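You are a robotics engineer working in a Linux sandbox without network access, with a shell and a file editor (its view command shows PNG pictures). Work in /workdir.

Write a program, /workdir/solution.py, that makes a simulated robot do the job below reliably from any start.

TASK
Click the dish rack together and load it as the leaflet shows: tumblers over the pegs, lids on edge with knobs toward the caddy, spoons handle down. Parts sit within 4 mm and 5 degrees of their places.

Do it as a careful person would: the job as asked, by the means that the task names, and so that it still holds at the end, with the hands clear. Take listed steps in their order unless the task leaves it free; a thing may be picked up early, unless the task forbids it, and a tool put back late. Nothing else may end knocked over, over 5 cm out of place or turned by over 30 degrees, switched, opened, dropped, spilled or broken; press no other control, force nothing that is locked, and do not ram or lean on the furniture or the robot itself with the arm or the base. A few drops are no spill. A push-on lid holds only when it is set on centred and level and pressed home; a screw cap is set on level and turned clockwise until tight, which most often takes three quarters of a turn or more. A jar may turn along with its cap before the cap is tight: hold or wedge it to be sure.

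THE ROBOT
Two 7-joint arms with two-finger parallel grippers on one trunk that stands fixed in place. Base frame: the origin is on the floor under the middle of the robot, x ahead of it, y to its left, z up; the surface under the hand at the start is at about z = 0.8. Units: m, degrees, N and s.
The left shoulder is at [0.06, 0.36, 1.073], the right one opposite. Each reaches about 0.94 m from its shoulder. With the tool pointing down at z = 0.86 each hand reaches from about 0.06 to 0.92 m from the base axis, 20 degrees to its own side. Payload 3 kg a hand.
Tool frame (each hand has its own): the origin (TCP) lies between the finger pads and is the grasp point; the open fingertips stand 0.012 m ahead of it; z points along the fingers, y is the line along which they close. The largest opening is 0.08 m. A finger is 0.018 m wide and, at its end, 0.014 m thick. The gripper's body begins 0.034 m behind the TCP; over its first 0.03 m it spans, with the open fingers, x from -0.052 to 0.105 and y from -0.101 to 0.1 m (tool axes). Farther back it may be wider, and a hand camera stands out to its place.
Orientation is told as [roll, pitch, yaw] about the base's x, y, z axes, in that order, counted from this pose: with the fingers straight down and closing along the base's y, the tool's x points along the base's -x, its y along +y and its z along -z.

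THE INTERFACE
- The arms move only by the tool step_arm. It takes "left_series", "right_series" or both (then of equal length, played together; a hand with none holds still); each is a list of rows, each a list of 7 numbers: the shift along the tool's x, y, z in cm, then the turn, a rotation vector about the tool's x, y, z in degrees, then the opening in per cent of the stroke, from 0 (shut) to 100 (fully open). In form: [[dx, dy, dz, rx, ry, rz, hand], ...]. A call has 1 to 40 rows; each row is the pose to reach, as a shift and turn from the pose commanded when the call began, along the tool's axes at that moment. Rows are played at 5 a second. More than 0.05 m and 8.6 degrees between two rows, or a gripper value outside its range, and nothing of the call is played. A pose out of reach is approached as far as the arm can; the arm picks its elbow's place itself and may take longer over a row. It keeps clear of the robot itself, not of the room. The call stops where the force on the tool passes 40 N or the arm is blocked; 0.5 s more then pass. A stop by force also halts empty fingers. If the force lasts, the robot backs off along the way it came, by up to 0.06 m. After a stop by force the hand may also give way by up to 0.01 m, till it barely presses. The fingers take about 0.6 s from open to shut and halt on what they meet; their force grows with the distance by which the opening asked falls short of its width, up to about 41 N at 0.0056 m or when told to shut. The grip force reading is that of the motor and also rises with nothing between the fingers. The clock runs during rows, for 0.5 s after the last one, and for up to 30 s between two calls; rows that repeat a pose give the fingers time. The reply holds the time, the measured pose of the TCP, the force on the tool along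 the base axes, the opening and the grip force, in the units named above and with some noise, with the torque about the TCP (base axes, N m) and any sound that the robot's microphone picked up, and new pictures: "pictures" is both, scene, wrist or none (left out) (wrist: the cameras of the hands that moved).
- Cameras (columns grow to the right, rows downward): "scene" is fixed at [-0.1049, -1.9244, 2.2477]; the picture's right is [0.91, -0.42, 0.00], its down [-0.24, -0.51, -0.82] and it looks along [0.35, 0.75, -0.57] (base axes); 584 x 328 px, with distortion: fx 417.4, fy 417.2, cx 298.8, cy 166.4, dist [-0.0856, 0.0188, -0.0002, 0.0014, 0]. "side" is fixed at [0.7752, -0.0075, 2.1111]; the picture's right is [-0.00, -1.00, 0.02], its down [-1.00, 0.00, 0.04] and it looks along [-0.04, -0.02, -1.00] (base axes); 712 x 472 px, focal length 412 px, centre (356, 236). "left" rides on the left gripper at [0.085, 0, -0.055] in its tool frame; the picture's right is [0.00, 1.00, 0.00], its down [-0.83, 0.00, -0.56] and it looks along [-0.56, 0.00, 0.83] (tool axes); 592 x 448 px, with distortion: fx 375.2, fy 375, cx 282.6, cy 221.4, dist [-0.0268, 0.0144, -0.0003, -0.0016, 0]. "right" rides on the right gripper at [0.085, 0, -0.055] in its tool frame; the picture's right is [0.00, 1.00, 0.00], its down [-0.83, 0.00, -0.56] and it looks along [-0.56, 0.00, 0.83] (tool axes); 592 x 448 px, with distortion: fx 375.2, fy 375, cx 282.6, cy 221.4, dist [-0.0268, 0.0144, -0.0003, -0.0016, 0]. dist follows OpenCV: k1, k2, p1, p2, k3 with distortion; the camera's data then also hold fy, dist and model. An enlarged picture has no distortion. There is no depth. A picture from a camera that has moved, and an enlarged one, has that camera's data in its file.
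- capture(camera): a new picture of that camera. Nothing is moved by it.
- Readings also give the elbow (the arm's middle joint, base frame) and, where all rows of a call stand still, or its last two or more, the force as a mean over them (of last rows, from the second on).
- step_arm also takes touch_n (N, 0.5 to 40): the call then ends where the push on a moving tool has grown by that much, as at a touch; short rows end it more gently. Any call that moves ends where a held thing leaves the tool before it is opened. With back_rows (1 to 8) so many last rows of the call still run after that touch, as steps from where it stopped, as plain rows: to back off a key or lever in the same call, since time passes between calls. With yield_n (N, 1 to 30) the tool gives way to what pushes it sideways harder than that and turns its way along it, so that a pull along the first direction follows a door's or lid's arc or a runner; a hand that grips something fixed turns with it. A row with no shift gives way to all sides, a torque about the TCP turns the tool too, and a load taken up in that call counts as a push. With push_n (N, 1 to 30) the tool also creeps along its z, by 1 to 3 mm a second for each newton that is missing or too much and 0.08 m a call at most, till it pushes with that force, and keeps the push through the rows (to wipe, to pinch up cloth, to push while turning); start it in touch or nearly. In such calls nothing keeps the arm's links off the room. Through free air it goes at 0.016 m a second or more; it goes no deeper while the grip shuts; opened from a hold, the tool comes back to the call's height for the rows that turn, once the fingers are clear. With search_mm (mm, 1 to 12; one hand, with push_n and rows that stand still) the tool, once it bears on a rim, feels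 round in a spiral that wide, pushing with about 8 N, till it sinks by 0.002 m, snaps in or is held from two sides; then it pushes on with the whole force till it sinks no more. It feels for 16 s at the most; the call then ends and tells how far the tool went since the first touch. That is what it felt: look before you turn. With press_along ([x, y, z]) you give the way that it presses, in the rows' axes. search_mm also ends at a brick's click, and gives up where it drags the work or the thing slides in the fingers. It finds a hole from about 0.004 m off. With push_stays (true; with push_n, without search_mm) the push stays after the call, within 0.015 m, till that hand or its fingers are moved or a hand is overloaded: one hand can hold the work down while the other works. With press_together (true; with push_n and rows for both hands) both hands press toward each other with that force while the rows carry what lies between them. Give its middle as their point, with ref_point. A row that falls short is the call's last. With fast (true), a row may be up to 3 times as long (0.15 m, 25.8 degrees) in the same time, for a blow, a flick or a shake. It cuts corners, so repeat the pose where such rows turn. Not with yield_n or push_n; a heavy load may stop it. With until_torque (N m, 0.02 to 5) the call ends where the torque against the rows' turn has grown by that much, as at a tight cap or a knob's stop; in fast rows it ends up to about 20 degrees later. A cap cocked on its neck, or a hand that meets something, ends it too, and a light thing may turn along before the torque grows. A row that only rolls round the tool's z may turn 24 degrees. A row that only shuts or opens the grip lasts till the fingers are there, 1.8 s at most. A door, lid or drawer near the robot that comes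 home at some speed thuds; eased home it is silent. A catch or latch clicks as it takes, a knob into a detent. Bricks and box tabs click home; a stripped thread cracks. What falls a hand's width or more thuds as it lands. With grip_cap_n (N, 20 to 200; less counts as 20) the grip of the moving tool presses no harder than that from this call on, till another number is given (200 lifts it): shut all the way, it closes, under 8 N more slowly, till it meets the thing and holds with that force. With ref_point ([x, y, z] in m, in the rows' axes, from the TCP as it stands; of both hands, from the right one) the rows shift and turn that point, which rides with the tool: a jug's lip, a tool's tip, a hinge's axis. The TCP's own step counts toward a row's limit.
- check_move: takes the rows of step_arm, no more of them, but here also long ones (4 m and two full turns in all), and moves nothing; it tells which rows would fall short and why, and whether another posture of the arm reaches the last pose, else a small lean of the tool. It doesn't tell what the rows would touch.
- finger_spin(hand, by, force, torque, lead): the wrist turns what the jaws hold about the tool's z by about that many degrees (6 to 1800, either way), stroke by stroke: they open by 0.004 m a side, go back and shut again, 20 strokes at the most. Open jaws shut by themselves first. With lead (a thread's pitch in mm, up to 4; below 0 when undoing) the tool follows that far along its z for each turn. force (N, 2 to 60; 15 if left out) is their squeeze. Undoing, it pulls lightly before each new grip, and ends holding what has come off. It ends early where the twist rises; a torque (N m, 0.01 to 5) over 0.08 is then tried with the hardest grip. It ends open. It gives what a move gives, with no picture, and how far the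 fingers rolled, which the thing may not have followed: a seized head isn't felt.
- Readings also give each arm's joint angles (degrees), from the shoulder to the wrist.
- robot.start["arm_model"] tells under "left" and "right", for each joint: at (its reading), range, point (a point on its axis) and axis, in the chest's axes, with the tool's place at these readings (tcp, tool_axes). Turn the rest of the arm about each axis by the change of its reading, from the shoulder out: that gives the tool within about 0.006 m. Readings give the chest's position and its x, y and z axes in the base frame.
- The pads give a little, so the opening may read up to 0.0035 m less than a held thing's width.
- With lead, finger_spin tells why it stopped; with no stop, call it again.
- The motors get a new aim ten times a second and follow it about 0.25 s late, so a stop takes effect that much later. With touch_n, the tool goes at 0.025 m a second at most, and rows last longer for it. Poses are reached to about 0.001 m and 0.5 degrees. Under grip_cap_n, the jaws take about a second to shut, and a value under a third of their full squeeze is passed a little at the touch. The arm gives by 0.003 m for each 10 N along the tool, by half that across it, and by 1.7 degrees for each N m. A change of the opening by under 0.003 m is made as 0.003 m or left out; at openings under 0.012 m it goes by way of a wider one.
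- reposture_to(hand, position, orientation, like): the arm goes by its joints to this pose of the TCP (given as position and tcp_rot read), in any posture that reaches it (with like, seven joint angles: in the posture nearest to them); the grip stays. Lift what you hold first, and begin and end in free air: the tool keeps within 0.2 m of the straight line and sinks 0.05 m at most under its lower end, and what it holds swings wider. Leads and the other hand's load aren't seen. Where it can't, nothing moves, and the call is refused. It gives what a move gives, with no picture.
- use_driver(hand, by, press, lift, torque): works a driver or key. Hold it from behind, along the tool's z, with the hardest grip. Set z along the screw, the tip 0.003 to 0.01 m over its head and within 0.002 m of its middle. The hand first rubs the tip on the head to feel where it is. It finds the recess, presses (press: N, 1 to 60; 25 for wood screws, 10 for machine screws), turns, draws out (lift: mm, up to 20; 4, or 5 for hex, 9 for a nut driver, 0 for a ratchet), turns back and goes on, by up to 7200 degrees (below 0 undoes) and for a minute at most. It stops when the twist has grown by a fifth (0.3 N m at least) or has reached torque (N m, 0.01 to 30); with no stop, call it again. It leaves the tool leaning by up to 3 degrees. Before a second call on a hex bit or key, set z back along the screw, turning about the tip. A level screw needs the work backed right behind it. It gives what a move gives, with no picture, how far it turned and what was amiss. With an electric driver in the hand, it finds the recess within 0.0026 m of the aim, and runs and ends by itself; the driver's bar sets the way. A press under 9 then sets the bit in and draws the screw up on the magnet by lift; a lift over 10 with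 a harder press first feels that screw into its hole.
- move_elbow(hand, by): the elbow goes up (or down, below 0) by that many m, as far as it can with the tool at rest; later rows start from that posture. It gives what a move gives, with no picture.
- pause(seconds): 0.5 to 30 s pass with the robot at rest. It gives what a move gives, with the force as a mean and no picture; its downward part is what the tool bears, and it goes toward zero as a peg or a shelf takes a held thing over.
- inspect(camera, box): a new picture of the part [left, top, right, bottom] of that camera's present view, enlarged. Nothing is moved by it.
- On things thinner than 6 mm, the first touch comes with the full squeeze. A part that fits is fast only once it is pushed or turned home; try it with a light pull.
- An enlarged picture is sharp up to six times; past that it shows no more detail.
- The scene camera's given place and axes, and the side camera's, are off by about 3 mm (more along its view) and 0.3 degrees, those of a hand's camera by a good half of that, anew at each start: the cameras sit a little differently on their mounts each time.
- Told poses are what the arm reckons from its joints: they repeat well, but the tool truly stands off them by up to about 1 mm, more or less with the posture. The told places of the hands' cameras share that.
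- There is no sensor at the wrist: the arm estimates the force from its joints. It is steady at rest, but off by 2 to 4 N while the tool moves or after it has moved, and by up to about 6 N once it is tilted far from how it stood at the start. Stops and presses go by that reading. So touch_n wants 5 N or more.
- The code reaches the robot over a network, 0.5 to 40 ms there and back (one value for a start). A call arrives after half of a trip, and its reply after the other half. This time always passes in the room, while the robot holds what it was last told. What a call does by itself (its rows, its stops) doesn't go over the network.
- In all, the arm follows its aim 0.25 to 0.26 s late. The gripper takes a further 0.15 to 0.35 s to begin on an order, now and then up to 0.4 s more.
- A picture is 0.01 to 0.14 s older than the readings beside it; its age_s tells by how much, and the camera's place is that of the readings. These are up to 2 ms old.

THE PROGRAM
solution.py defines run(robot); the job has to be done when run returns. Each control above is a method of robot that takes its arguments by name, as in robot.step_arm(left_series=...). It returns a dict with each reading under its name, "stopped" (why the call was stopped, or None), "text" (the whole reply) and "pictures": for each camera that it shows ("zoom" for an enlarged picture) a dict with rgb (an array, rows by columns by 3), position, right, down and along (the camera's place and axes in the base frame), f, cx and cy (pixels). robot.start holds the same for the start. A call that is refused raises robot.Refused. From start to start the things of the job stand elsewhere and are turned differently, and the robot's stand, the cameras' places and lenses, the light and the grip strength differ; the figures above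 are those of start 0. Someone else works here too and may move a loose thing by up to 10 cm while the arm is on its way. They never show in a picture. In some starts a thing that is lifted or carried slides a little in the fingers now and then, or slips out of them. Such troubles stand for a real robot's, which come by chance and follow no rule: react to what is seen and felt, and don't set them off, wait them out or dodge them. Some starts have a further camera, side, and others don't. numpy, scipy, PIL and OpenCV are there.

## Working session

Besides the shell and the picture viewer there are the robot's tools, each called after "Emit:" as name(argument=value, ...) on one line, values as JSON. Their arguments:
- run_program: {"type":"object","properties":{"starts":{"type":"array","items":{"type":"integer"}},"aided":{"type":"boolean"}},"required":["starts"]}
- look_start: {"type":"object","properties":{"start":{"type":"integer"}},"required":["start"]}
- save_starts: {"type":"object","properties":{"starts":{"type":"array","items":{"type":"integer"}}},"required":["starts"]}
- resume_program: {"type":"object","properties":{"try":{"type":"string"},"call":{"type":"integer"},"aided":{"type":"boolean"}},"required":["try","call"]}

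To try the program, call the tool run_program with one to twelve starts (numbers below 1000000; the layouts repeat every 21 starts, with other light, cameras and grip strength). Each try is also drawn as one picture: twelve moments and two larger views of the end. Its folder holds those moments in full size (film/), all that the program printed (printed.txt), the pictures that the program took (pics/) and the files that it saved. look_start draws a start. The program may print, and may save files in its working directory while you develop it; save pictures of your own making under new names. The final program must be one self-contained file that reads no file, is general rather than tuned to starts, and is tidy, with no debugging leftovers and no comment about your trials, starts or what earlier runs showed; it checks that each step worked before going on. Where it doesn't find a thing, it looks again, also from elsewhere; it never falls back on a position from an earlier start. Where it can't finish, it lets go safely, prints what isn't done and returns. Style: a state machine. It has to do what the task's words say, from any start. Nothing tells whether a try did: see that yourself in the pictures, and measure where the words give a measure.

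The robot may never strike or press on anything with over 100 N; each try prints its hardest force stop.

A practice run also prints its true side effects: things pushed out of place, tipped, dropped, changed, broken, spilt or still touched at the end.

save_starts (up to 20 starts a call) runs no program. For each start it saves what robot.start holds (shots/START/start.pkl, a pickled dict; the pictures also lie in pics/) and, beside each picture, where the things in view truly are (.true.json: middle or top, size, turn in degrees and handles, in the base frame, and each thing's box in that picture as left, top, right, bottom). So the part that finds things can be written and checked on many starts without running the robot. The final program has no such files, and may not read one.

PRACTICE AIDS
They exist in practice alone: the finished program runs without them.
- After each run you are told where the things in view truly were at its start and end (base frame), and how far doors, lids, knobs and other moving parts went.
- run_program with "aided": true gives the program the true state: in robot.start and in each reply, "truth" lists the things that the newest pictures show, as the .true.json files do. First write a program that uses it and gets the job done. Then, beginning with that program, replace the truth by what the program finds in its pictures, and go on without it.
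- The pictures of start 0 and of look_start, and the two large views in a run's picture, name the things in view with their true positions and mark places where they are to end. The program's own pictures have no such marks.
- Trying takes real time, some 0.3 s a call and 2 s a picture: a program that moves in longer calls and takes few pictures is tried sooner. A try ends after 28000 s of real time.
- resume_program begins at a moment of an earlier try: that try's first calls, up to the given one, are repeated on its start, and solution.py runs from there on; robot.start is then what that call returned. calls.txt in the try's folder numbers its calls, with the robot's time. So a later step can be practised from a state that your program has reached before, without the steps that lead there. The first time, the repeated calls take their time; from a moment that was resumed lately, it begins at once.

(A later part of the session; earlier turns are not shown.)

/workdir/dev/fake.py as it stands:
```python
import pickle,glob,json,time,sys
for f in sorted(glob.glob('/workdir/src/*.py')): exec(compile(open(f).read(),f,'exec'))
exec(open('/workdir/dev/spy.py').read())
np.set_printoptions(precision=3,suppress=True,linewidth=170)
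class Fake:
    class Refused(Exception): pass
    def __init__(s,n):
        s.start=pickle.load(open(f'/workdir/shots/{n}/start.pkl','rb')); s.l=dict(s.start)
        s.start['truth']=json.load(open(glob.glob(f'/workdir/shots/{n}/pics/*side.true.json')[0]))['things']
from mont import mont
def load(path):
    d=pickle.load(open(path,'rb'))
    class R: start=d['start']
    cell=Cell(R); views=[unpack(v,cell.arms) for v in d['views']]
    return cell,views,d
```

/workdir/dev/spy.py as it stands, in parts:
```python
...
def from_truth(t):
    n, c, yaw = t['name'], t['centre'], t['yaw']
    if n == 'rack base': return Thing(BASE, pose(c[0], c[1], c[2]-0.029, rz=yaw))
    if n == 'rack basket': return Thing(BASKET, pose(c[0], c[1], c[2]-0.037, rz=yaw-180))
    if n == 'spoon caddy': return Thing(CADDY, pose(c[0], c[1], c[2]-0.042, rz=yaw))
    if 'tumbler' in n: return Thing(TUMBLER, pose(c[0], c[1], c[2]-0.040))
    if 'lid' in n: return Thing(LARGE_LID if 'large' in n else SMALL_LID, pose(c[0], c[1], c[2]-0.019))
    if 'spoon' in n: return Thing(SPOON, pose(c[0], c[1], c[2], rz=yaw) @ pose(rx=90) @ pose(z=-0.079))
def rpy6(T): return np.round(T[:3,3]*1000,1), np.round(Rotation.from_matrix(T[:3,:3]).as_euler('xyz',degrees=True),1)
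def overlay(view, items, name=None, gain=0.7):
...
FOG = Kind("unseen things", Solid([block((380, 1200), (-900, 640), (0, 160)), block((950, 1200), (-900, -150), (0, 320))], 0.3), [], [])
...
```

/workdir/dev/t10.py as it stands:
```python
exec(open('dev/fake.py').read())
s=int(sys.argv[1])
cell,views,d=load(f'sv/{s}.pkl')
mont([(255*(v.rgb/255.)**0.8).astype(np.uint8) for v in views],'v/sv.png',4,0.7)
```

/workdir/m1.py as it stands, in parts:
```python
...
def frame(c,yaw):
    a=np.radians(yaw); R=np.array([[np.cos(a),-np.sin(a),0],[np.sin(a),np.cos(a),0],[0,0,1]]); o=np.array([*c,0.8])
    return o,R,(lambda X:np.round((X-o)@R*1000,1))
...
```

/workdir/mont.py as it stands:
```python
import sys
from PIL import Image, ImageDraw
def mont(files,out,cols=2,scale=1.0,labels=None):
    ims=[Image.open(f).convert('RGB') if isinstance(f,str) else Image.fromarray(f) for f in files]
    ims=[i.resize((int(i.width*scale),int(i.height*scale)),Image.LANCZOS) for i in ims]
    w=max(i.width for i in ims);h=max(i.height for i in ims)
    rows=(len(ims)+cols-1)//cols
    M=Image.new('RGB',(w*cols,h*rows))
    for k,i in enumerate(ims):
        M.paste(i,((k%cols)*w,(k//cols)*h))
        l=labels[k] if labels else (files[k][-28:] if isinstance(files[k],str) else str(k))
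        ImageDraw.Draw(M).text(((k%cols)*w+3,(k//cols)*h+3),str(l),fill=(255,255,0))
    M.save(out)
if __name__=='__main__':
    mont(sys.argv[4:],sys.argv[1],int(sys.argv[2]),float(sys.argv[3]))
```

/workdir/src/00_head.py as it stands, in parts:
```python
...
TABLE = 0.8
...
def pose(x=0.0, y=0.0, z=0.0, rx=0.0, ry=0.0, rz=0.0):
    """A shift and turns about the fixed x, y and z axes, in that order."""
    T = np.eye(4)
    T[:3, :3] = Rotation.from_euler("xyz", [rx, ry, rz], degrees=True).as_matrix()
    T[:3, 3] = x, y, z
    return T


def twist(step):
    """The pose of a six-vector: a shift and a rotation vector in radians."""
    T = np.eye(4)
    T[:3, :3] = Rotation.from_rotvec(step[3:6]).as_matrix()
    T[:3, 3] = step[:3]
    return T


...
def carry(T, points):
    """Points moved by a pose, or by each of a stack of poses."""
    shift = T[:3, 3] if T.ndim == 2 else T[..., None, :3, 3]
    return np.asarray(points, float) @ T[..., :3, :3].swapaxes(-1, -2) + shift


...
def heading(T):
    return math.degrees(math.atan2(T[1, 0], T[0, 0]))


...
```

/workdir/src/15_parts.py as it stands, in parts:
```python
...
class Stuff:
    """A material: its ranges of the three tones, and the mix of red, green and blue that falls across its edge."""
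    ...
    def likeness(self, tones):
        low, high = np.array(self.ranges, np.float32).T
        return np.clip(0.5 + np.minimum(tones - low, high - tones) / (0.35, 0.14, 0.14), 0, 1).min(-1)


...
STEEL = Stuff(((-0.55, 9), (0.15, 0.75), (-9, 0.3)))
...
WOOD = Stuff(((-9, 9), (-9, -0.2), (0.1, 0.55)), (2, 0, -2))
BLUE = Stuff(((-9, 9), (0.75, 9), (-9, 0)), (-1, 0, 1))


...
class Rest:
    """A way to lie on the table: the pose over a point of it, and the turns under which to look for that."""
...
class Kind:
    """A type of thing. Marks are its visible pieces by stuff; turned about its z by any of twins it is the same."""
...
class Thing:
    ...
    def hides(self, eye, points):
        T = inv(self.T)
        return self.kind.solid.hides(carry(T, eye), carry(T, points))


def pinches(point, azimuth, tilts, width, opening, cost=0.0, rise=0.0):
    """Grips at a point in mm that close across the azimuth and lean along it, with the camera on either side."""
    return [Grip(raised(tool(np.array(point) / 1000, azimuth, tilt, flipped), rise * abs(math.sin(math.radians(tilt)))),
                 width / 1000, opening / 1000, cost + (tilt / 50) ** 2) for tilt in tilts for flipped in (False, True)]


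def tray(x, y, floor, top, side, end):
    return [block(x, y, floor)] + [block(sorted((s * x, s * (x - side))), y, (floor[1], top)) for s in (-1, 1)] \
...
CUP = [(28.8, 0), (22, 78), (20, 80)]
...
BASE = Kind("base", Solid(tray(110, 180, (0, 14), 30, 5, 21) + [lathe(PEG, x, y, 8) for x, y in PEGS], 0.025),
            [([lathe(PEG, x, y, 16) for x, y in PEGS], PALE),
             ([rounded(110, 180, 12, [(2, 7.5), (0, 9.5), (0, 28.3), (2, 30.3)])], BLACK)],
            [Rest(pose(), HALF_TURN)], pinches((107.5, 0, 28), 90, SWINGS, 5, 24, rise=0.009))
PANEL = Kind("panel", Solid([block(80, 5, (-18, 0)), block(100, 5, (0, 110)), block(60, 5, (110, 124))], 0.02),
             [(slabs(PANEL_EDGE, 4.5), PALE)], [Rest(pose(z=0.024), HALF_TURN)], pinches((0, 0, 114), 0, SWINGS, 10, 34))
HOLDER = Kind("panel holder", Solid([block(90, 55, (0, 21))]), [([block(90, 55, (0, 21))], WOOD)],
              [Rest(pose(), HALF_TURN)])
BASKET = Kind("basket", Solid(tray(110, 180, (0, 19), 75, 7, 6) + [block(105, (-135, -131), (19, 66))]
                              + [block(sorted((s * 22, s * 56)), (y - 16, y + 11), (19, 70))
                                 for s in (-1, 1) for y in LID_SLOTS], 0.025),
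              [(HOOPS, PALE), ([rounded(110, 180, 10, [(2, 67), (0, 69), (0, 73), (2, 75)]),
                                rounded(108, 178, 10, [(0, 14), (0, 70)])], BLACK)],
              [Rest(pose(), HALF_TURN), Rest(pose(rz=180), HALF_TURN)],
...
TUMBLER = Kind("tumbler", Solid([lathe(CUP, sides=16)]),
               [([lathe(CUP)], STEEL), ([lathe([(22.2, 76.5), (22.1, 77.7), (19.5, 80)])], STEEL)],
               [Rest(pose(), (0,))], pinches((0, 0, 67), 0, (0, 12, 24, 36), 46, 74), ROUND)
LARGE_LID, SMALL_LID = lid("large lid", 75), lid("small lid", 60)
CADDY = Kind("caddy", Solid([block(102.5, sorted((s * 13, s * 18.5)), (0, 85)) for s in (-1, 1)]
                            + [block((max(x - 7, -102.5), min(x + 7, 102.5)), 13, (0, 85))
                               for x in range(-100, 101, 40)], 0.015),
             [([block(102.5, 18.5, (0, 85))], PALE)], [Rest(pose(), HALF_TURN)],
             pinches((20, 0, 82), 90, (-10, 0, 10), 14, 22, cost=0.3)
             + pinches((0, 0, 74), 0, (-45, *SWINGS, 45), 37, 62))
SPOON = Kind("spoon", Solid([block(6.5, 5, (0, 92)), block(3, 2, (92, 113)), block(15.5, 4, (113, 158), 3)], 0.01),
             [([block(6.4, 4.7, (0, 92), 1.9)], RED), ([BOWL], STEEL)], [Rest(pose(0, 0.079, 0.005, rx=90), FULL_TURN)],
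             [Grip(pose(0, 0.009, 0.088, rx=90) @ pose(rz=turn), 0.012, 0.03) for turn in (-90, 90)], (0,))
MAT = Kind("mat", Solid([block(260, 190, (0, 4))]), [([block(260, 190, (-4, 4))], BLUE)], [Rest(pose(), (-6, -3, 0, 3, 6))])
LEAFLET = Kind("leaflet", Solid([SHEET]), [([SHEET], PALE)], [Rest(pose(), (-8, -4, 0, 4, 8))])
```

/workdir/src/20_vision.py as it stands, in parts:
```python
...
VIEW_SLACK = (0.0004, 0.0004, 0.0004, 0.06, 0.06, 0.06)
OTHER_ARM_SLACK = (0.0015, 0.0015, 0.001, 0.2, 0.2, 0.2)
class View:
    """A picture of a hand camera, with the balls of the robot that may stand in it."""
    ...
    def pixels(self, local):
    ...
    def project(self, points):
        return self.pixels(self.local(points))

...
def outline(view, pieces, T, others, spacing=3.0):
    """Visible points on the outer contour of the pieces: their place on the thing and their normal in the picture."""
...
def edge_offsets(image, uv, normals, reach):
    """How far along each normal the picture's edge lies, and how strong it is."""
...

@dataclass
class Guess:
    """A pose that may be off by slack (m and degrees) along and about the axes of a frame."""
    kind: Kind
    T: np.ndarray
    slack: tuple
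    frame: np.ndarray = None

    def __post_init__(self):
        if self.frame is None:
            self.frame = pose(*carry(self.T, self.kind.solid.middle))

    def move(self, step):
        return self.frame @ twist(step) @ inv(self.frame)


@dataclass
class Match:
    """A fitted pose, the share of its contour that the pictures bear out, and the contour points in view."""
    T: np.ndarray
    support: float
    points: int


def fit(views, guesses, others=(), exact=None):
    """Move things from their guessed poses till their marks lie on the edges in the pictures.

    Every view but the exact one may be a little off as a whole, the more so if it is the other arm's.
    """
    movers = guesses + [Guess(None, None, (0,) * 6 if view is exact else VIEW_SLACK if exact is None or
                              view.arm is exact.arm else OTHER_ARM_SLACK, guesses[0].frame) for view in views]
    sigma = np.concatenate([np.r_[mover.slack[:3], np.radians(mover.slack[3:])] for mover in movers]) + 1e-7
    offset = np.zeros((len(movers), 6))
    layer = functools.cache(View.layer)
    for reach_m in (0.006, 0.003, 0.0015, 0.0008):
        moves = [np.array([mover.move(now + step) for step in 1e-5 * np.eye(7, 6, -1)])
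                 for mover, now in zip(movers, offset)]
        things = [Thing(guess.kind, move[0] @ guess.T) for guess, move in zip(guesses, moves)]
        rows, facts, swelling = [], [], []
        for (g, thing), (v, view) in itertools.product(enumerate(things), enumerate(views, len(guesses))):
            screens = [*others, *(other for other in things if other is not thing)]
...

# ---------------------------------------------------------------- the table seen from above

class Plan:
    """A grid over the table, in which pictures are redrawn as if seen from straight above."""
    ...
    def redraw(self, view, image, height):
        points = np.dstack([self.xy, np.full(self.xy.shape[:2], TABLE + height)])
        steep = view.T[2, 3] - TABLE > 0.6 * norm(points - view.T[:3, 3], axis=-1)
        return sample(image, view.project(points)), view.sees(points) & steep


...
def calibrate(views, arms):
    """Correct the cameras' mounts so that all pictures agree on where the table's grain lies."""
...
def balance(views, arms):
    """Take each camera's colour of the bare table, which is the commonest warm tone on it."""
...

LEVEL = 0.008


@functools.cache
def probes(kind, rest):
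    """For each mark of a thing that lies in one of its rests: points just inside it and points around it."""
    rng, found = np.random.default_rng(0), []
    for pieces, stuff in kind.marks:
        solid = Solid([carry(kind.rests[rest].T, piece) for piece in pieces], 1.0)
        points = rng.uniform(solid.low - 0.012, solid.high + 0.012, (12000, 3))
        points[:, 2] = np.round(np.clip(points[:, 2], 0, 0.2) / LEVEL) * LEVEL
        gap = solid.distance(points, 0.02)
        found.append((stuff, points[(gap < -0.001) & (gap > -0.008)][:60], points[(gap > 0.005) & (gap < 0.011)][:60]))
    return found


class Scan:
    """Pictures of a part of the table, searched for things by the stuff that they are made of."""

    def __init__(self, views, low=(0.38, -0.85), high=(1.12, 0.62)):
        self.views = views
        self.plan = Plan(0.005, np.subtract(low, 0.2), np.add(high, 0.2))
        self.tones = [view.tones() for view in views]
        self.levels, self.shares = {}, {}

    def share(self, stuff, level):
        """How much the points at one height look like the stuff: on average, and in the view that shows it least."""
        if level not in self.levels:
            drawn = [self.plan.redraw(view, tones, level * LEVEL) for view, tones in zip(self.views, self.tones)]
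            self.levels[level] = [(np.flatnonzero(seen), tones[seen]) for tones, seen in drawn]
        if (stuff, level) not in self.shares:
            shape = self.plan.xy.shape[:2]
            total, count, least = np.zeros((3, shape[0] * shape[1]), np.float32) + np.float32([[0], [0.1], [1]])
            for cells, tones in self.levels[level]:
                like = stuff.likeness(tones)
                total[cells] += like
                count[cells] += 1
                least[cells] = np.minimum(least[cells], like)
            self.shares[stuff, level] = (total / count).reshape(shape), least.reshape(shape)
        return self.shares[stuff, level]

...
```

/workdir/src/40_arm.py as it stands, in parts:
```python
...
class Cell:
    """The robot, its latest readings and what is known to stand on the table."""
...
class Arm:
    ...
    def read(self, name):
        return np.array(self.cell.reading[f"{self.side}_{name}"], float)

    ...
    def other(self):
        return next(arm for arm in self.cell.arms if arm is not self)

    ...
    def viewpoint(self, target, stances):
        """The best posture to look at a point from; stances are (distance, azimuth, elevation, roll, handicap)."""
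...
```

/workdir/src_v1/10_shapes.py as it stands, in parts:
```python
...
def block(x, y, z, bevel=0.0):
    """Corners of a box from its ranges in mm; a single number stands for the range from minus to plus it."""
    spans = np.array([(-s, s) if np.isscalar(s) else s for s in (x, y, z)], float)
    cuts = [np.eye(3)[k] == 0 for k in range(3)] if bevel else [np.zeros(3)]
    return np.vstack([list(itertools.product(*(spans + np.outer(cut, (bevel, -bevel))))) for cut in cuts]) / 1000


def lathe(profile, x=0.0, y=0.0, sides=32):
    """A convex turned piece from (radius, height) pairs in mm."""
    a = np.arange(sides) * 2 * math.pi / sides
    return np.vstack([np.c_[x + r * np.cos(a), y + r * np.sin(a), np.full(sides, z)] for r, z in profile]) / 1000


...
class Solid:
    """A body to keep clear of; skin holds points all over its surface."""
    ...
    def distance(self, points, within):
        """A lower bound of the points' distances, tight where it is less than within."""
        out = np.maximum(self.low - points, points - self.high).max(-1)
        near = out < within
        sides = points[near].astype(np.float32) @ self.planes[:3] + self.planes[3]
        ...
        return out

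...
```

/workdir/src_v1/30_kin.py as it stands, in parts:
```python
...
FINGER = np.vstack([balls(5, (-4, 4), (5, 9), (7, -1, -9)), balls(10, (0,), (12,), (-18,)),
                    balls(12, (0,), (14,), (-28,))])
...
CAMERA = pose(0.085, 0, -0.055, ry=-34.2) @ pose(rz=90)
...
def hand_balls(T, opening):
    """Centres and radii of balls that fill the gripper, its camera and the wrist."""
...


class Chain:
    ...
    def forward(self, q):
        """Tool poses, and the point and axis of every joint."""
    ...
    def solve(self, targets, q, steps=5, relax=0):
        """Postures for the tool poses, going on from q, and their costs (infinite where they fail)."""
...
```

View /workdir/v/sv.png

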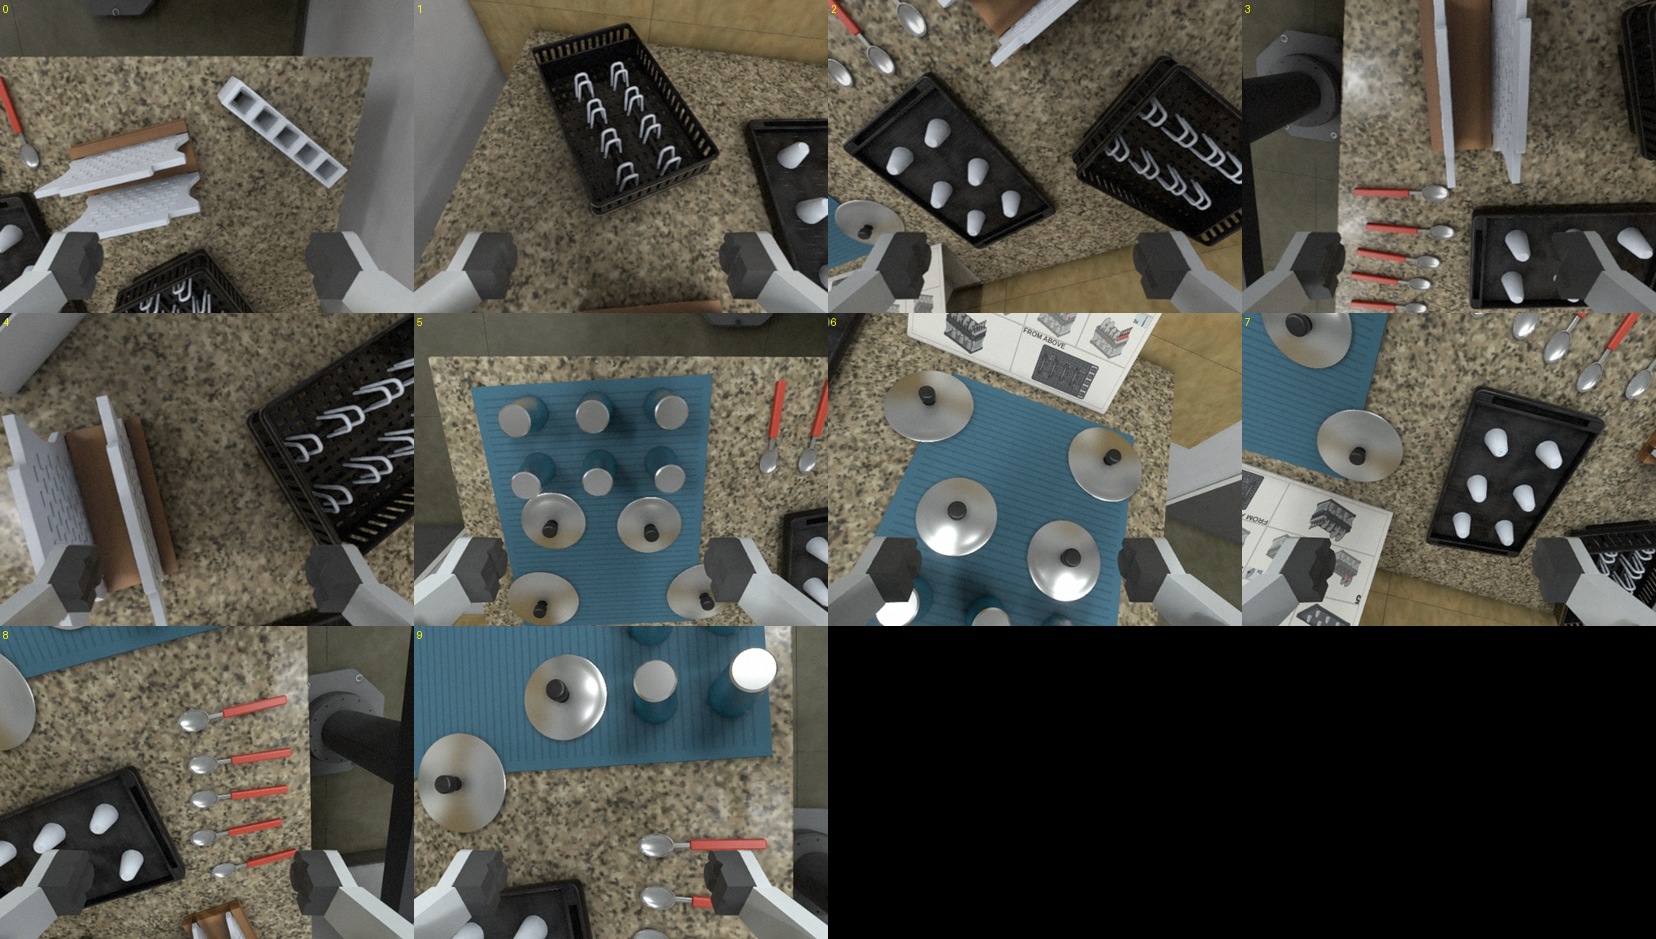

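```bash
cd /workdir && python - <<'EOF'
import re
s=open('src/20_vision.py').read()
a=s.index('@dataclass\nclass Guess'); b=s.index('# ---------------------------------------------------------------- the table seen from above')
new='''@dataclass
class Guess:
    """Things that, as one body, may be off by slack (m and degrees) along and about the axes of a frame."""
    things: list
    slack: tuple
    frame: np.ndarray = None

    def __post_init__(self):
        if self.frame is None:
            self.frame = pose(*self.things[0].middle)

    def move(self, step):
        return self.frame @ twist(step) @ inv(self.frame)


@dataclass
class Match:
    """The move that fits, the share of the contour that the pictures bear out, and the contour points in view."""
    move: np.ndarray
    support: float
    points: int


def fit(views, guesses, others=(), exact=None, reach=0.006):
    """Find how the guessed things must move for their marks to lie on the edges in the pictures.

    Every view but the exact one may be a little off as a whole, the more so if it is the other arm's.
    """
    movers = guesses + [Guess([], (0,) * 6 if view is exact else VIEW_SLACK if exact is None or view.arm is exact.arm
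                              else OTHER_ARM_SLACK, guesses[0].frame) for view in views]
    others = [other for other in others if all(other not in guess.things for guess in guesses)]
    sigma = np.concatenate([np.r_[mover.slack[:3], np.radians(mover.slack[3:])] for mover in movers]) + 1e-7
    offset = np.zeros((len(movers), 6))
    layer = functools.cache(View.layer)
    for reach in reach / 2 ** np.arange(round(math.log2(reach / 0.0004))):
        moves = [np.array([mover.move(now + step) for step in 1e-5 * np.eye(7, 6, -1)])
                 for mover, now in zip(movers, offset)]
        parts = [(g, thing.T, Thing(thing.kind, moves[g][0] @ thing.T))
                 for g, guess in enumerate(guesses) for thing in guess.things]
        rows, facts, swelling = [], [], []
        for (g, guessed, thing), (v, view) in itertools.product(parts, enumerate(views, len(guesses))):
            screens = others + [other for _, _, other in parts if other is not thing]
            T = moves[v][0] @ thing.T
            for pieces, stuff in thing.kind.marks:
                points, normals = outline(view, pieces, T, screens)
                if len(points) < 6:
                    continue
                local = view.local(carry(T, points))
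                uv, zoom = view.pixels(local), view.focal[0] / np.median(local[:, 2])
                span = float(np.clip(reach * zoom, 2.5, 20))
                miss, strength = edge_offsets(layer(view, stuff.edge), uv, normals, span)
                row = np.zeros((len(miss), len(movers), 6))
                for k, nudged in ((g, moves[v][0] @ moves[g][1:] @ guessed), (v, moves[v][1:] @ thing.T)):
                    row[:, k] = ((view.project(carry(nudged, points)) - uv) * normals).sum(2).T * 1e5
                rows.append(row.reshape(len(miss), -1))
                facts.append(np.broadcast_arrays(miss, np.clip(strength / 0.04 - 0.3, 0, 1), span / 3.5, g))
                swelling.append(0.2 + 0.0002 * zoom)
        if not rows:
            return [Match(np.eye(4), 0.0, 0) for _ in guesses]
        miss, weight, scale, owner = np.hstack(facts)
        J = np.c_[np.vstack(rows), np.repeat(np.eye(len(rows)), [len(row) for row in rows], 0)]
        stiffness = np.r_[sigma, swelling] ** -2
        pull = stiffness * np.r_[offset.ravel(), np.zeros(len(rows))]
        step = np.zeros(J.shape[1])
        for _ in range(8):
            w = 0.1 * weight / (scale ** 2 + (miss - J @ step) ** 2)
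            step = np.linalg.solve(J.T * w @ J + np.diag(stiffness), J.T * w @ miss - pull)
        offset = offset + step[:offset.size].reshape(-1, 6)
    borne = weight * (np.abs(miss - J @ step) < 1.4 * scale)
    return [Match(guess.move(offset[g]), borne[owner == g].sum() / max((owner == g).sum(), 1), int((owner == g).sum()))
            for g, guess in enumerate(guesses)]


'''
s=s[:a]+new+s[b:]
a=s.index('LEVEL = 0.008')
new='''LEVEL = 0.008


@functools.cache
def probes(kind, rest):
    """For each coloured mark of a thing in one of its rests: points just inside it and points around it."""
    rng, found = np.random.default_rng(0), []
    for pieces, stuff in kind.marks:
        if stuff.ranges:
            solid = Solid([carry(kind.rests[rest].T, piece) for piece in pieces], 1.0)
            points = rng.uniform(solid.low - (0.012, 0.012, 0), solid.high + (0.012, 0.012, 0), (12000, 3))
            gap = solid.distance(points, 0.02)
            found.append((stuff, points[(gap < -0.001) & (gap > -0.008)][:80], points[(gap > 0.005) & (gap < 0.011)][:80]))
    return found


class Scan:
    """Pictures of a part of the table, searched for things by the stuff that they are made of."""

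    def __init__(self, views, low=(0.38, -0.85), high=(1.12, 0.62)):
        self.views = views
        self.plan = Plan(0.005, np.subtract(low, 0.3), np.add(high, 0.3))
        self.tones = [view.tones() for view in views]
        self.levels, self.shares = {}, {}

    def share(self, stuff, level):
        """How much the points at one height look like the stuff: on average, and in the view that shows it least."""
        if level not in self.levels:
            drawn = [self.plan.redraw(view, tones, level * LEVEL) for view, tones in zip(self.views, self.tones)]
            self.levels[level] = [(np.flatnonzero(seen), tones[seen]) for tones, seen in drawn]
        if (stuff, level) not in self.shares:
            shape = self.plan.xy.shape[:2]
            total, count, least = np.zeros((3, shape[0] * shape[1]), np.float32) + np.float32([[0], [0.1], [1]])
            for cells, tones in self.levels[level]:
                like = stuff.likeness(tones)
                total[cells] += like
                count[cells] += 1
                least[cells] = np.minimum(least[cells], like)
            least[count < 1] = 0.3
            self.shares[stuff, level] = (total / count).reshape(shape), least.reshape(shape)
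        return self.shares[stuff, level]

    def candidates(self, kind, rest):
        """Scores and poses at which the colours fit a thing in one of its rests."""
        rows, columns = np.subtract(self.plan.xy.shape[:2], 120)
        best, turns = np.zeros((2, rows, columns), np.float32)
        for yaw in kind.rests[rest].yaws:
            score = np.ones((rows, columns), np.float32)
            for stuff, *sides in probes(kind, rest):
                inside, outside = sums = np.zeros((2, rows, columns), np.float32)
                for side, points in enumerate(sides):
                    cells = np.round(carry(pose(z=0.002, rz=yaw), points) / (self.plan.grain, self.plan.grain, LEVEL))
                    for i, j, level in np.clip(cells, -60, 60).astype(int) + (60, 60, 0):
                        sums[side] += self.share(stuff, level)[side][i:i + rows, j:j + columns]
                    sums[side] /= len(points)
                score *= np.maximum(inside - outside, 0)
            turns[score > best] = yaw
            best = np.maximum(best, score)
        best **= 1 / len(probes(kind, rest))
        return [(best[i, j], pose(*self.plan.xy[i + 60, j + 60], TABLE + 0.001, rz=turns[i, j]) @ kind.rests[rest].T)
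                for i, j in np.argwhere((best == cv2.dilate(best, np.ones((7, 7)))) & (best > 0.12))]

    def find(self, kind, count, known):
        """Up to count things of a kind, besides the known ones, whose contours the pictures bear out."""
        candidates = [pair for rest in range(len(kind.rests)) for pair in self.candidates(kind, rest)]
        fitted, found = [], []
        for score, T in sorted(candidates, key=lambda pair: -pair[0]):
            thing = Thing(kind, T)
            if len(fitted) < count + 4 and not thing.clashes(known):
                match, = fit(self.views, [Guess([thing], (0.01, 0.01, 0.003, 0.3, 0.3, 4))], known, reach=0.012)
                fitted.append((match.support, score, Thing(kind, match.move @ T)))
        self.log = fitted
        for support, score, thing in sorted(fitted, key=lambda entry: -entry[0] - entry[1]):
            if len(found) < count and support > 0.4 and not thing.clashes(known + found):
                found.append(thing)
        return found
'''
s=s[:a]+new
open('src/20_vision.py','w').write(s)
s=open('src/15_parts.py').read()
s=s.replace('''        return self.kind.solid.hides(carry(T, eye), carry(T, points))
''','''        return self.kind.solid.hides(carry(T, eye), carry(T, points))

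    def clashes(self, others):
        """Whether it would fill the same room as one of the others."""
        solid = self.kind.solid
        skin = carry(self.T, solid.skin)
        return any(other.kind is not HOLDER and self.kind is not HOLDER and
                   (norm(other.middle - self.middle) < 0.015 or
                    (other.kind.solid.distance(carry(inv(other.T), skin), 0.01) < -0.003).mean() > 0.03) for other in others)
''')
s=s.replace("BLUE = Stuff(((-9, 9), (0.75, 9), (-9, 0)), (-1, 0, 1))","BLUE = Stuff(((-9, 9), (0.75, 9), (-9, 0)), (-1, 0, 1))\nMIRROR = Stuff(())")
s=s.replace("[([lathe(CUP)], STEEL),","[([lathe(CUP)], MIRROR),")
open('src/15_parts.py','w').write(s)
EOF
cat > dev/t9.py <<'EOF'
exec(open('dev/fake.py').read())
KINDS=((MAT,1),(LEAFLET,1),(BASE,1),(BASKET,1),(PANEL,2),(HOLDER,1),(CADDY,1),(LARGE_LID,2),(SMALL_LID,2),(TUMBLER,6),(SPOON,5))
for s in map(int,sys.argv[1:]):
    cell,views,d=load(f'sv/{s}.pkl'); t=time.time(); balance(views,cell.arms); calibrate(views,cell.arms); scan=Scan(views); tr=[from_truth(x) for x in d['truth']]
    print('start',s,'%.1f'%(time.time()-t)); known=[]
    for kind,n in KINDS:
        t=time.time(); f=scan.find(kind,n,known); out=[]
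        for sup,sc,th in scan.log:
            e=min([norm(x.middle-th.middle) for x in tr if x.kind is kind],default=None)
            out.append(('*' if th in f else '')+f'{sc*100:.0f}/{sup*100:.0f}@'+(f'{e*1000:.1f}' if e is not None and e<0.03 else f'({th.T[0,3]:.2f},{th.T[1,3]:.2f},{heading(th.T):.0f})' if th in f or kind in (MAT,LEAFLET,HOLDER) else '-'))
        known+=f
        print(' ',kind.name,'%.1fs'%(time.time()-t),*out)
EOF
python dev/t9.py 4 5
```

```text
start 4 2.2
  mat 0.6s *52/96@(0.70,-0.58,1) 43/23@(0.69,-0.52,1) 40/63@(0.74,-0.58,1) 39/24@(0.70,-0.66,1) 38/61@(0.54,-0.58,1)
  leaflet 6.2s 27/8@(0.66,-0.52,9) 25/11@(0.54,0.10,-0) 25/12@(0.51,0.09,8) 24/10@(0.54,-0.28,-0) 23/11@(0.54,0.04,-4)
  base 1.6s *82/87@1.5 59/52@- 53/58@- 46/33@- 45/33@-
  basket 7.2s *47/89@1.9 43/47@- 41/44@7.1 38/9@- 35/64@-
  panel 1.2s *93/79@(0.60,0.16,94) *92/89@(0.53,0.15,94) 83/66@- 64/20@- 61/24@- 59/70@-
  panel holder 0.6s *46/57@(0.56,0.15,94) 43/53@(0.55,0.17,94) 35/15@(0.56,0.06,91) 34/18@(0.53,0.10,12) 34/12@(0.59,0.11,22)
  caddy 0.5s *77/100@1.3 65/11@- 63/69@- 53/11@- 51/55@-
  large lid 1.4s 51/29@- 42/30@- *39/97@2.2 *35/100@2.4 27/33@- 26/13@-
  small lid 1.3s *55/99@2.6 *45/98@2.6 31/28@- 29/29@- 28/18@- 26/37@-
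  tumbler 1.1s *94/74@1.7 *93/71@2.0 *88/79@3.3 *84/66@1.2 80/17@- 79/12@- *77/80@3.6 77/17@- 76/13@- 75/16@-
  spoon 1.7s *90/74@(0.43,-0.21,90) *89/75@1.4 *88/64@1.9 *85/71@1.6 *85/88@(0.41,-0.29,99) 48/65@- 47/42@- 45/23@- 43/20@-
start 5 2.5
  mat 0.8s *65/78@(0.68,-0.54,3) 57/26@(0.68,-0.45,3) 49/48@(0.72,-0.54,3) 47/32@(0.69,-0.60,3) 46/47@(0.77,-0.53,3)
  leaflet 7.3s 24/11@(0.48,0.14,9) 24/14@(0.65,-0.48,7) 23/12@(0.49,0.18,9) 23/14@(0.60,-0.25,4) 22/12@(0.56,-0.49,5)
  base 1.4s *81/81@1.4 62/46@- 57/48@- 44/20@- 42/19@-
  basket 4.3s *53/82@2.1 47/59@9.2 44/58@- 38/8@- 37/71@-
  panel 1.0s *89/81@(0.53,0.21,104) *86/76@(0.60,0.23,104) 56/39@- 56/67@- 54/10@- 46/61@-
  panel holder 0.6s *45/57@(0.56,0.21,104) 41/20@(0.59,0.24,104) 37/25@(0.58,0.15,104) 35/12@(0.53,0.15,-1) 28/9@(0.50,0.14,25)
  caddy 0.5s *70/99@2.3 58/69@- 54/11@- 49/10@- 47/9@-
  large lid 0.9s *52/86@1.5 50/29@- 48/23@- *35/96@1.3 28/28@- 26/17@-
  small lid 0.9s *58/99@2.1 *46/98@2.4 30/28@- 28/20@- 26/28@- 24/20@-
  tumbler 1.1s *95/80@2.8 *92/70@2.5 *88/72@1.9 86/18@- *85/78@2.0 84/16@- 80/15@- 79/27@- *79/77@4.2 *78/89@3.9
  spoon 1.7s *92/66@1.7 *91/73@1.8 *89/70@(0.42,-0.17,89) *89/71@1.4 *87/79@(0.42,-0.25,93) 60/60@- 57/53@- 43/24@- 43/55@-
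```

```bash
cd /workdir && python - <<'EOF'
import glob
from PIL import Image
import numpy as np
from mont import mont
ims=[];lab=[]
for s in range(21):
    f=glob.glob(f'shots/{s}/pics/*side.png')
    if f: ims.append(np.array(Image.open(f[0]).convert('RGB').crop((130,50,660,380)))); lab.append(s)
print(lab)
mont(ims,'v/sides.png',5,0.72,lab)
EOF
```

```text
[0, 1, 2, 3, 4, 5, 6, 7, 8, 9, 10, 11, 12, 13, 14, 15, 16, 17, 18, 19, 20]
```

View /workdir/v/sides.png

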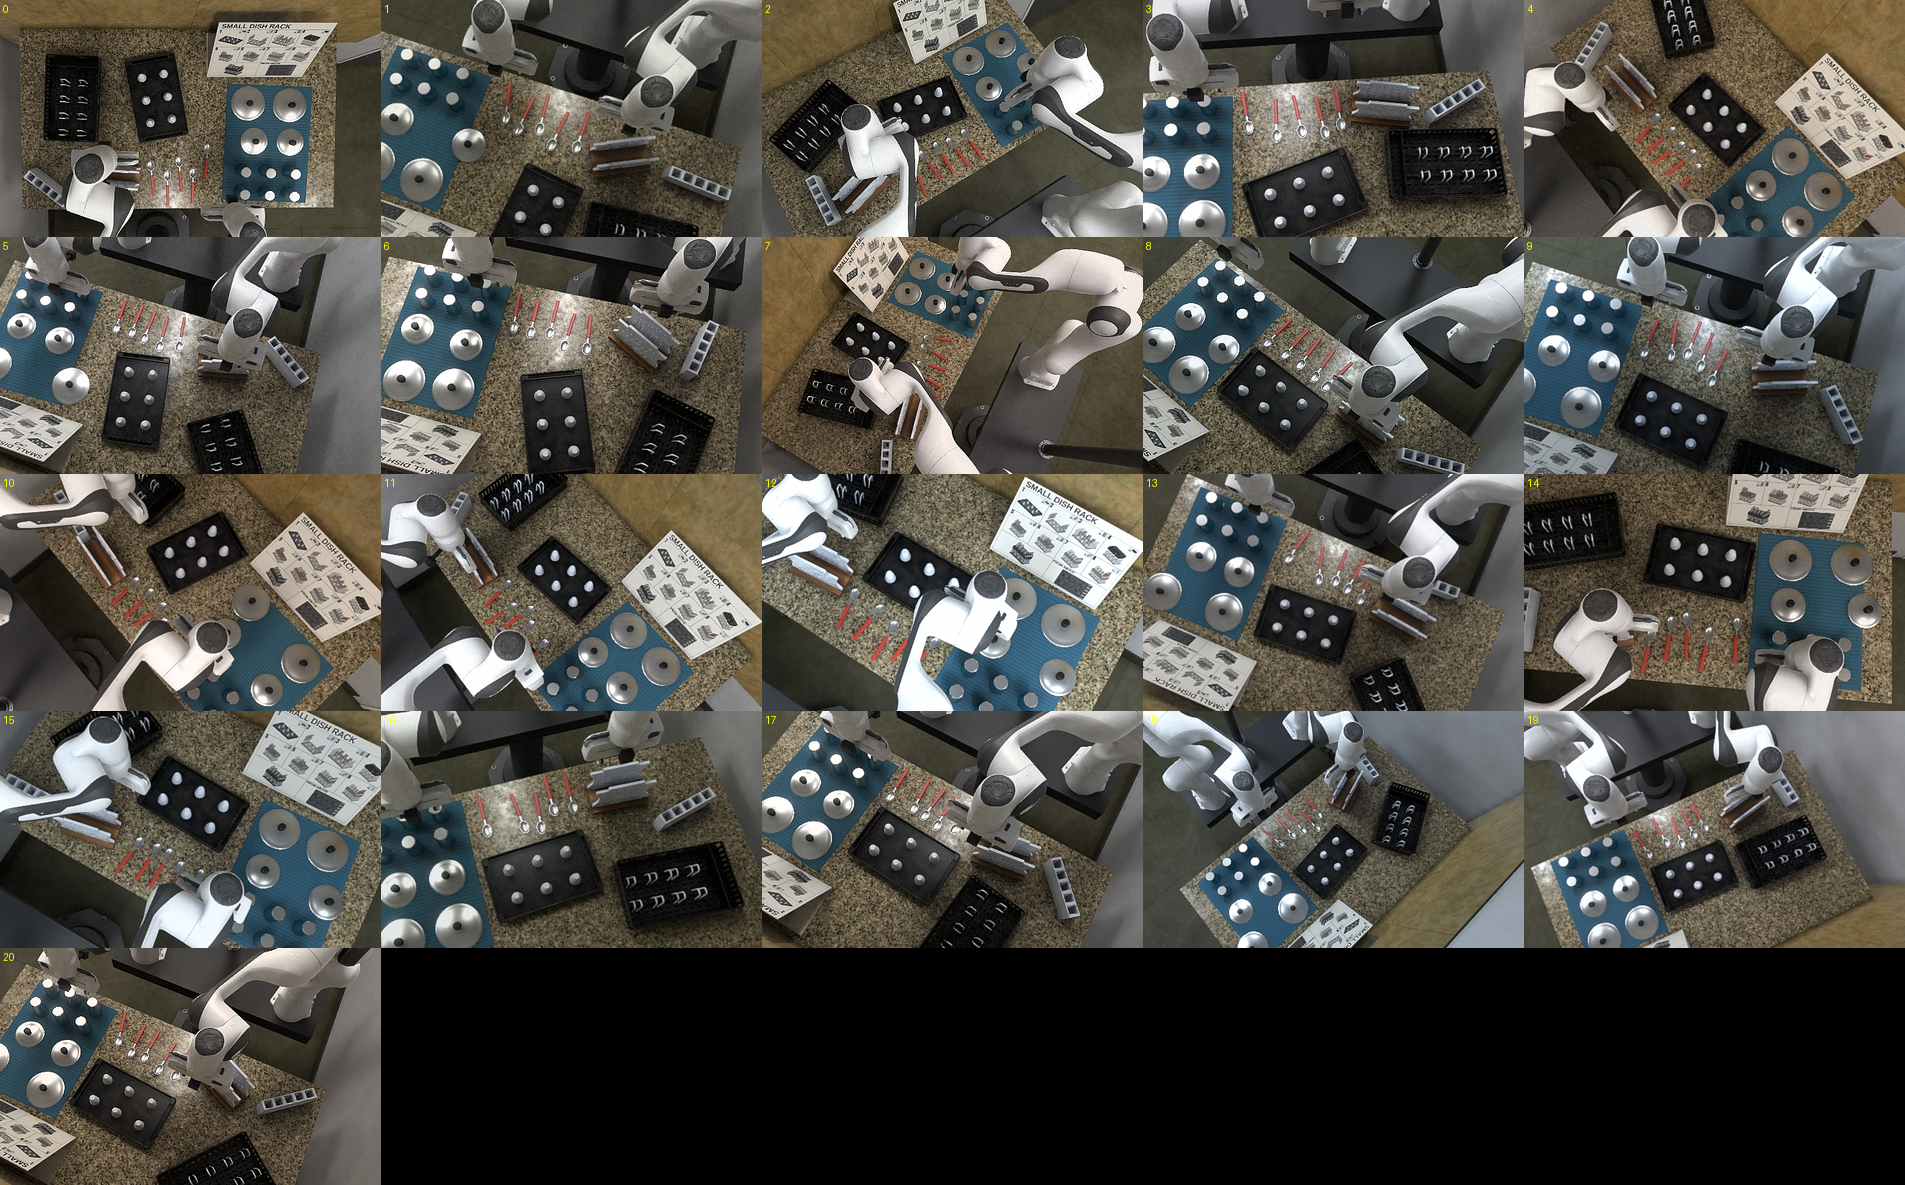

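```bash
cd /workdir && cat > dev/t11.py <<'EOF'
exec(open('dev/fake.py').read())
ims=[]
for s in (0,1,2,3,4,5,6,7,8,10):
    cell,views,d=load(f'sv/{s}.pkl'); balance(views,cell.arms); calibrate(views,cell.arms); scan=Scan(views)
    mat,=scan.find(MAT,1,[])
    best=None
    for dx in (0.32,0.34):
      for dy in (0.03,0.05,0.07,0.09,0.11):
        th=Thing(LEAFLET,mat.T@pose(dx,dy,0)); m,=fit(views,[Guess([th],(0.02,0.02,0.001,0.3,3,3))],reach=0.024)
        if best is None or m.support>best[0]: best=(m.support,m.move@th.T)
    print(s,rpy6(mat.T),scan.log[0][0].round(2),'leaflet',round(best[0],2),rpy6(inv(mat.T)@best[1]))
    if s in (0,4,5): ims+=[overlay(views[k],[(LEAFLET,best[1],[]),(MAT,mat.T,[])]) for k in (6,7)]
mont(ims,'v/a.png',3,0.45)
EOF
python dev/t11.py
```

```text
0 (array([ 679.6, -491. ,  798.9]), array([ 0. , -0.1, -2.5])) 0.95 leaflet 0.76 (array([343.8,  75.8,   1.9]), array([0.2, 1.9, 2.7]))
1 (array([ 684. , -531.6,  798.9]), array([ 0.1, -0.1, -0.7])) 0.8 leaflet 0.78 (array([330.4, 134.3,   2.6]), array([0.1, 3.4, 1.3]))
2 (array([ 672.9, -482.7,  798. ]), array([ 0.1,  0. , -1.1])) 0.9 leaflet 0.72 (array([343.4, 116.5,   2.4]), array([0.2, 2.8, 2.4]))
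3 (array([ 679.7, -521.7,  799.6]), array([-0.1, -0.1, -1.4])) 0.96 leaflet 0.78 (array([345.6,  99.2,   1.9]), array([0.2, 1.9, 1.6]))
4 (array([ 695.3, -578.4,  798.4]), array([0.3, 0. , 1.3])) 0.96 leaflet 0.76 (array([334.6,  92.6,   1.6]), array([ 0.2,  1.3, -1. ]))
5 (array([ 684. , -538. ,  798.3]), array([ 0.1, -0. ,  3. ])) 0.78 leaflet 0.77 (array([348.5,  89. ,   1.7]), array([ 0.3,  2.1, -2.6]))
6 (array([ 668.8, -589.8,  798.6]), array([ 0.2,  0.1, -1.3])) 0.93 leaflet 0.72 (array([348.8,  25. ,   0.9]), array([ 0. ,  0.8, -0.9]))
7 (array([ 688.3, -518.1,  799.1]), array([-0. ,  0. ,  2.2])) 0.96 leaflet 0.78 (array([340.9,  74.5,   2.1]), array([ 0.3,  2. , -1.7]))
8 (array([ 677.8, -494.3,  799.4]), array([-0.1, -0.1, -1.7])) 0.96 leaflet 0.74 (array([331.4,  98.9,   2.4]), array([0.1, 3. , 2.3]))
10 (array([ 665.3, -548.9,  798.7]), array([0.2, 0. , 0.5])) 0.69 leaflet 0.74 (array([352.5, 120.5,   1.4]), array([ 0.2,  1.5, -1.1]))
```

View /workdir/v/a.png

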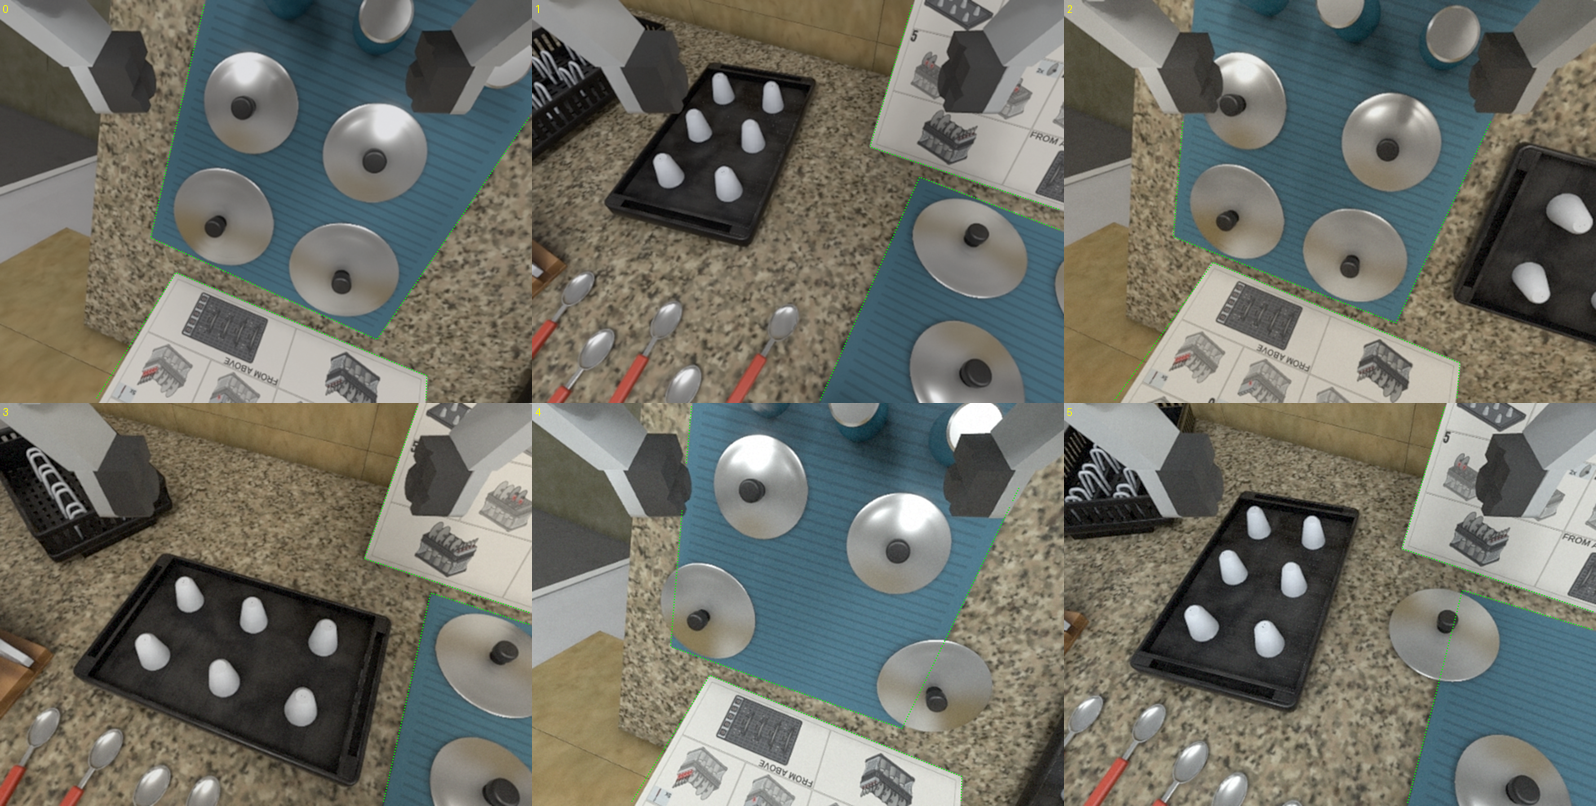

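```bash
cd /workdir && python - <<'EOF'
s=open('src/15_parts.py').read()
a=s.index('SHEET = '); b=s.index('SWINGS')
s=s[:a]+"LEAFLET = np.array([(x, y, z) for x, z in ((275, 0), (400, 310), (500, 0)) for y in (-210, 370)]) / 1000\n"+s[b:]
a=s.index('MAT = Kind')
s=s[:a]+'''MAT = Kind("mat with the leaflet behind it", Solid([block(260, 190, (0, 4)), LEAFLET], 0.05),
           [([block(260, 190, (-2, 4))], BLUE)], [Rest(pose(), (-6, -3, 0, 3, 6))])
'''
open('src/15_parts.py','w').write(s)
EOF
cat > dev/t12.py <<'EOF'
exec(open('dev/fake.py').read())
SURVEY = {
    "left": [((0.55, 0.35), 0.46, 0, 70, 0), ((0.86, 0.33), 0.50, 10, 62, 180), ((0.83, 0.08), 0.50, -25, 55, 0),
             ((0.55, 0.08), 0.42, -80, 68, 0), ((0.70, 0.36), 0.42, 30, 66, 90),((0.58, 0.25), 0.44, 0, 86, 180)],
    "right": [((0.57, -0.55), 0.46, 0, 70, 0), ((0.80, -0.55), 0.46, -10, 65, 180), ((0.83, -0.18), 0.50, 25, 55, 0),
              ((0.57, -0.15), 0.42, 80, 68, 0), ((0.66, -0.6), 0.44, -30, 66, -90),((0.58, -0.36), 0.44, 0, 86, 180)],
}
cell=Cell(Fake(3)); cell.things=[Thing(FOG,pose(z=TABLE))]; views=[]
for arm in cell.arms:
    cell.reading=dict(cell.reading); cell.reading[arm.other.side+'_joint angles']=arm.other.home
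    for xy,d,az,el,roll in SURVEY[arm.side]:
        q=arm.viewpoint((*xy,TABLE),[(d,az,el,roll+r,abs(r)/30) for r in (0,-30,30,-60,60)])
        if q is None: print('none',xy); continue
        T=arm.chain.forward(q)[0][0]; C=T@CAMERA; print(arm.side,q.round(0),T[:3,3].round(2))
        own=hand_balls(T,0.08); n=2*len(FINGER)
        views.append(View(dict(rgb=np.zeros((448,592,3),np.uint8),f=375,cx=296,cy=224,right=C[:3,0],down=C[:3,1],along=C[:3,2],position=C[:3,3]),arm,(own[0][:n],own[1][:n])))
plan=Plan(0.004,(0.38,-0.85),(1.12,0.62)); ims=[]
for h in (0,0.08):
    c=sum(plan.redraw(v,np.zeros((448,592),np.float32),h)[1].astype(int) for v in views)
    pal=np.array([(0,0,0),(200,0,0),(230,200,0),(0,160,0),(0,200,200)]+[(0,80,255)]*10,np.uint8)
    ims.append(np.ascontiguousarray(pal[c][::-1,::-1]))
mont(ims,'v/a.png',2,2)
EOF
python dev/t12.py
```

```text
left [  9. -19.  -6. 124.  -1.  89.   3.] [0.46 0.35 1.16]
left [  13.  -10.  -10.  131. -106.   13.  -68.] [0.64 0.29 1.14]
left [20. 10. -1. 93.  0. 76. -7.] [0.65 0.16 1.16]
left [ 26.  -3.  -0. 115. -10.  76. -51.] [0.54 0.16 1.12]
left [ 24.   8.  -1. 107. -37.  84. -19.] [0.6  0.26 1.1 ]
left [  22.  -32.   -8.  152.  -31.   25. -143.] [0.52 0.25 1.14]
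right [-28.  -9.   5. 114.  -5.  88. -22.] [ 0.48 -0.55  1.16]
right [-29.  -9.  11. 133.  88.  24.  63.] [ 0.61 -0.54  1.12]
right [  6.   5.   4.  99.  -0.  74. -16.] [ 0.65 -0.26  1.16]
right [ 23.  -5.  -5. 117. -12.  74. -58.] [ 0.56 -0.23  1.12]
right [-10.  -9.   7. 127. -44.  66. -35.] [ 0.56 -0.5   1.12]
right [  26.  -38.  -28.  154.  -37.   26. -154.] [ 0.52 -0.36  1.14]
```

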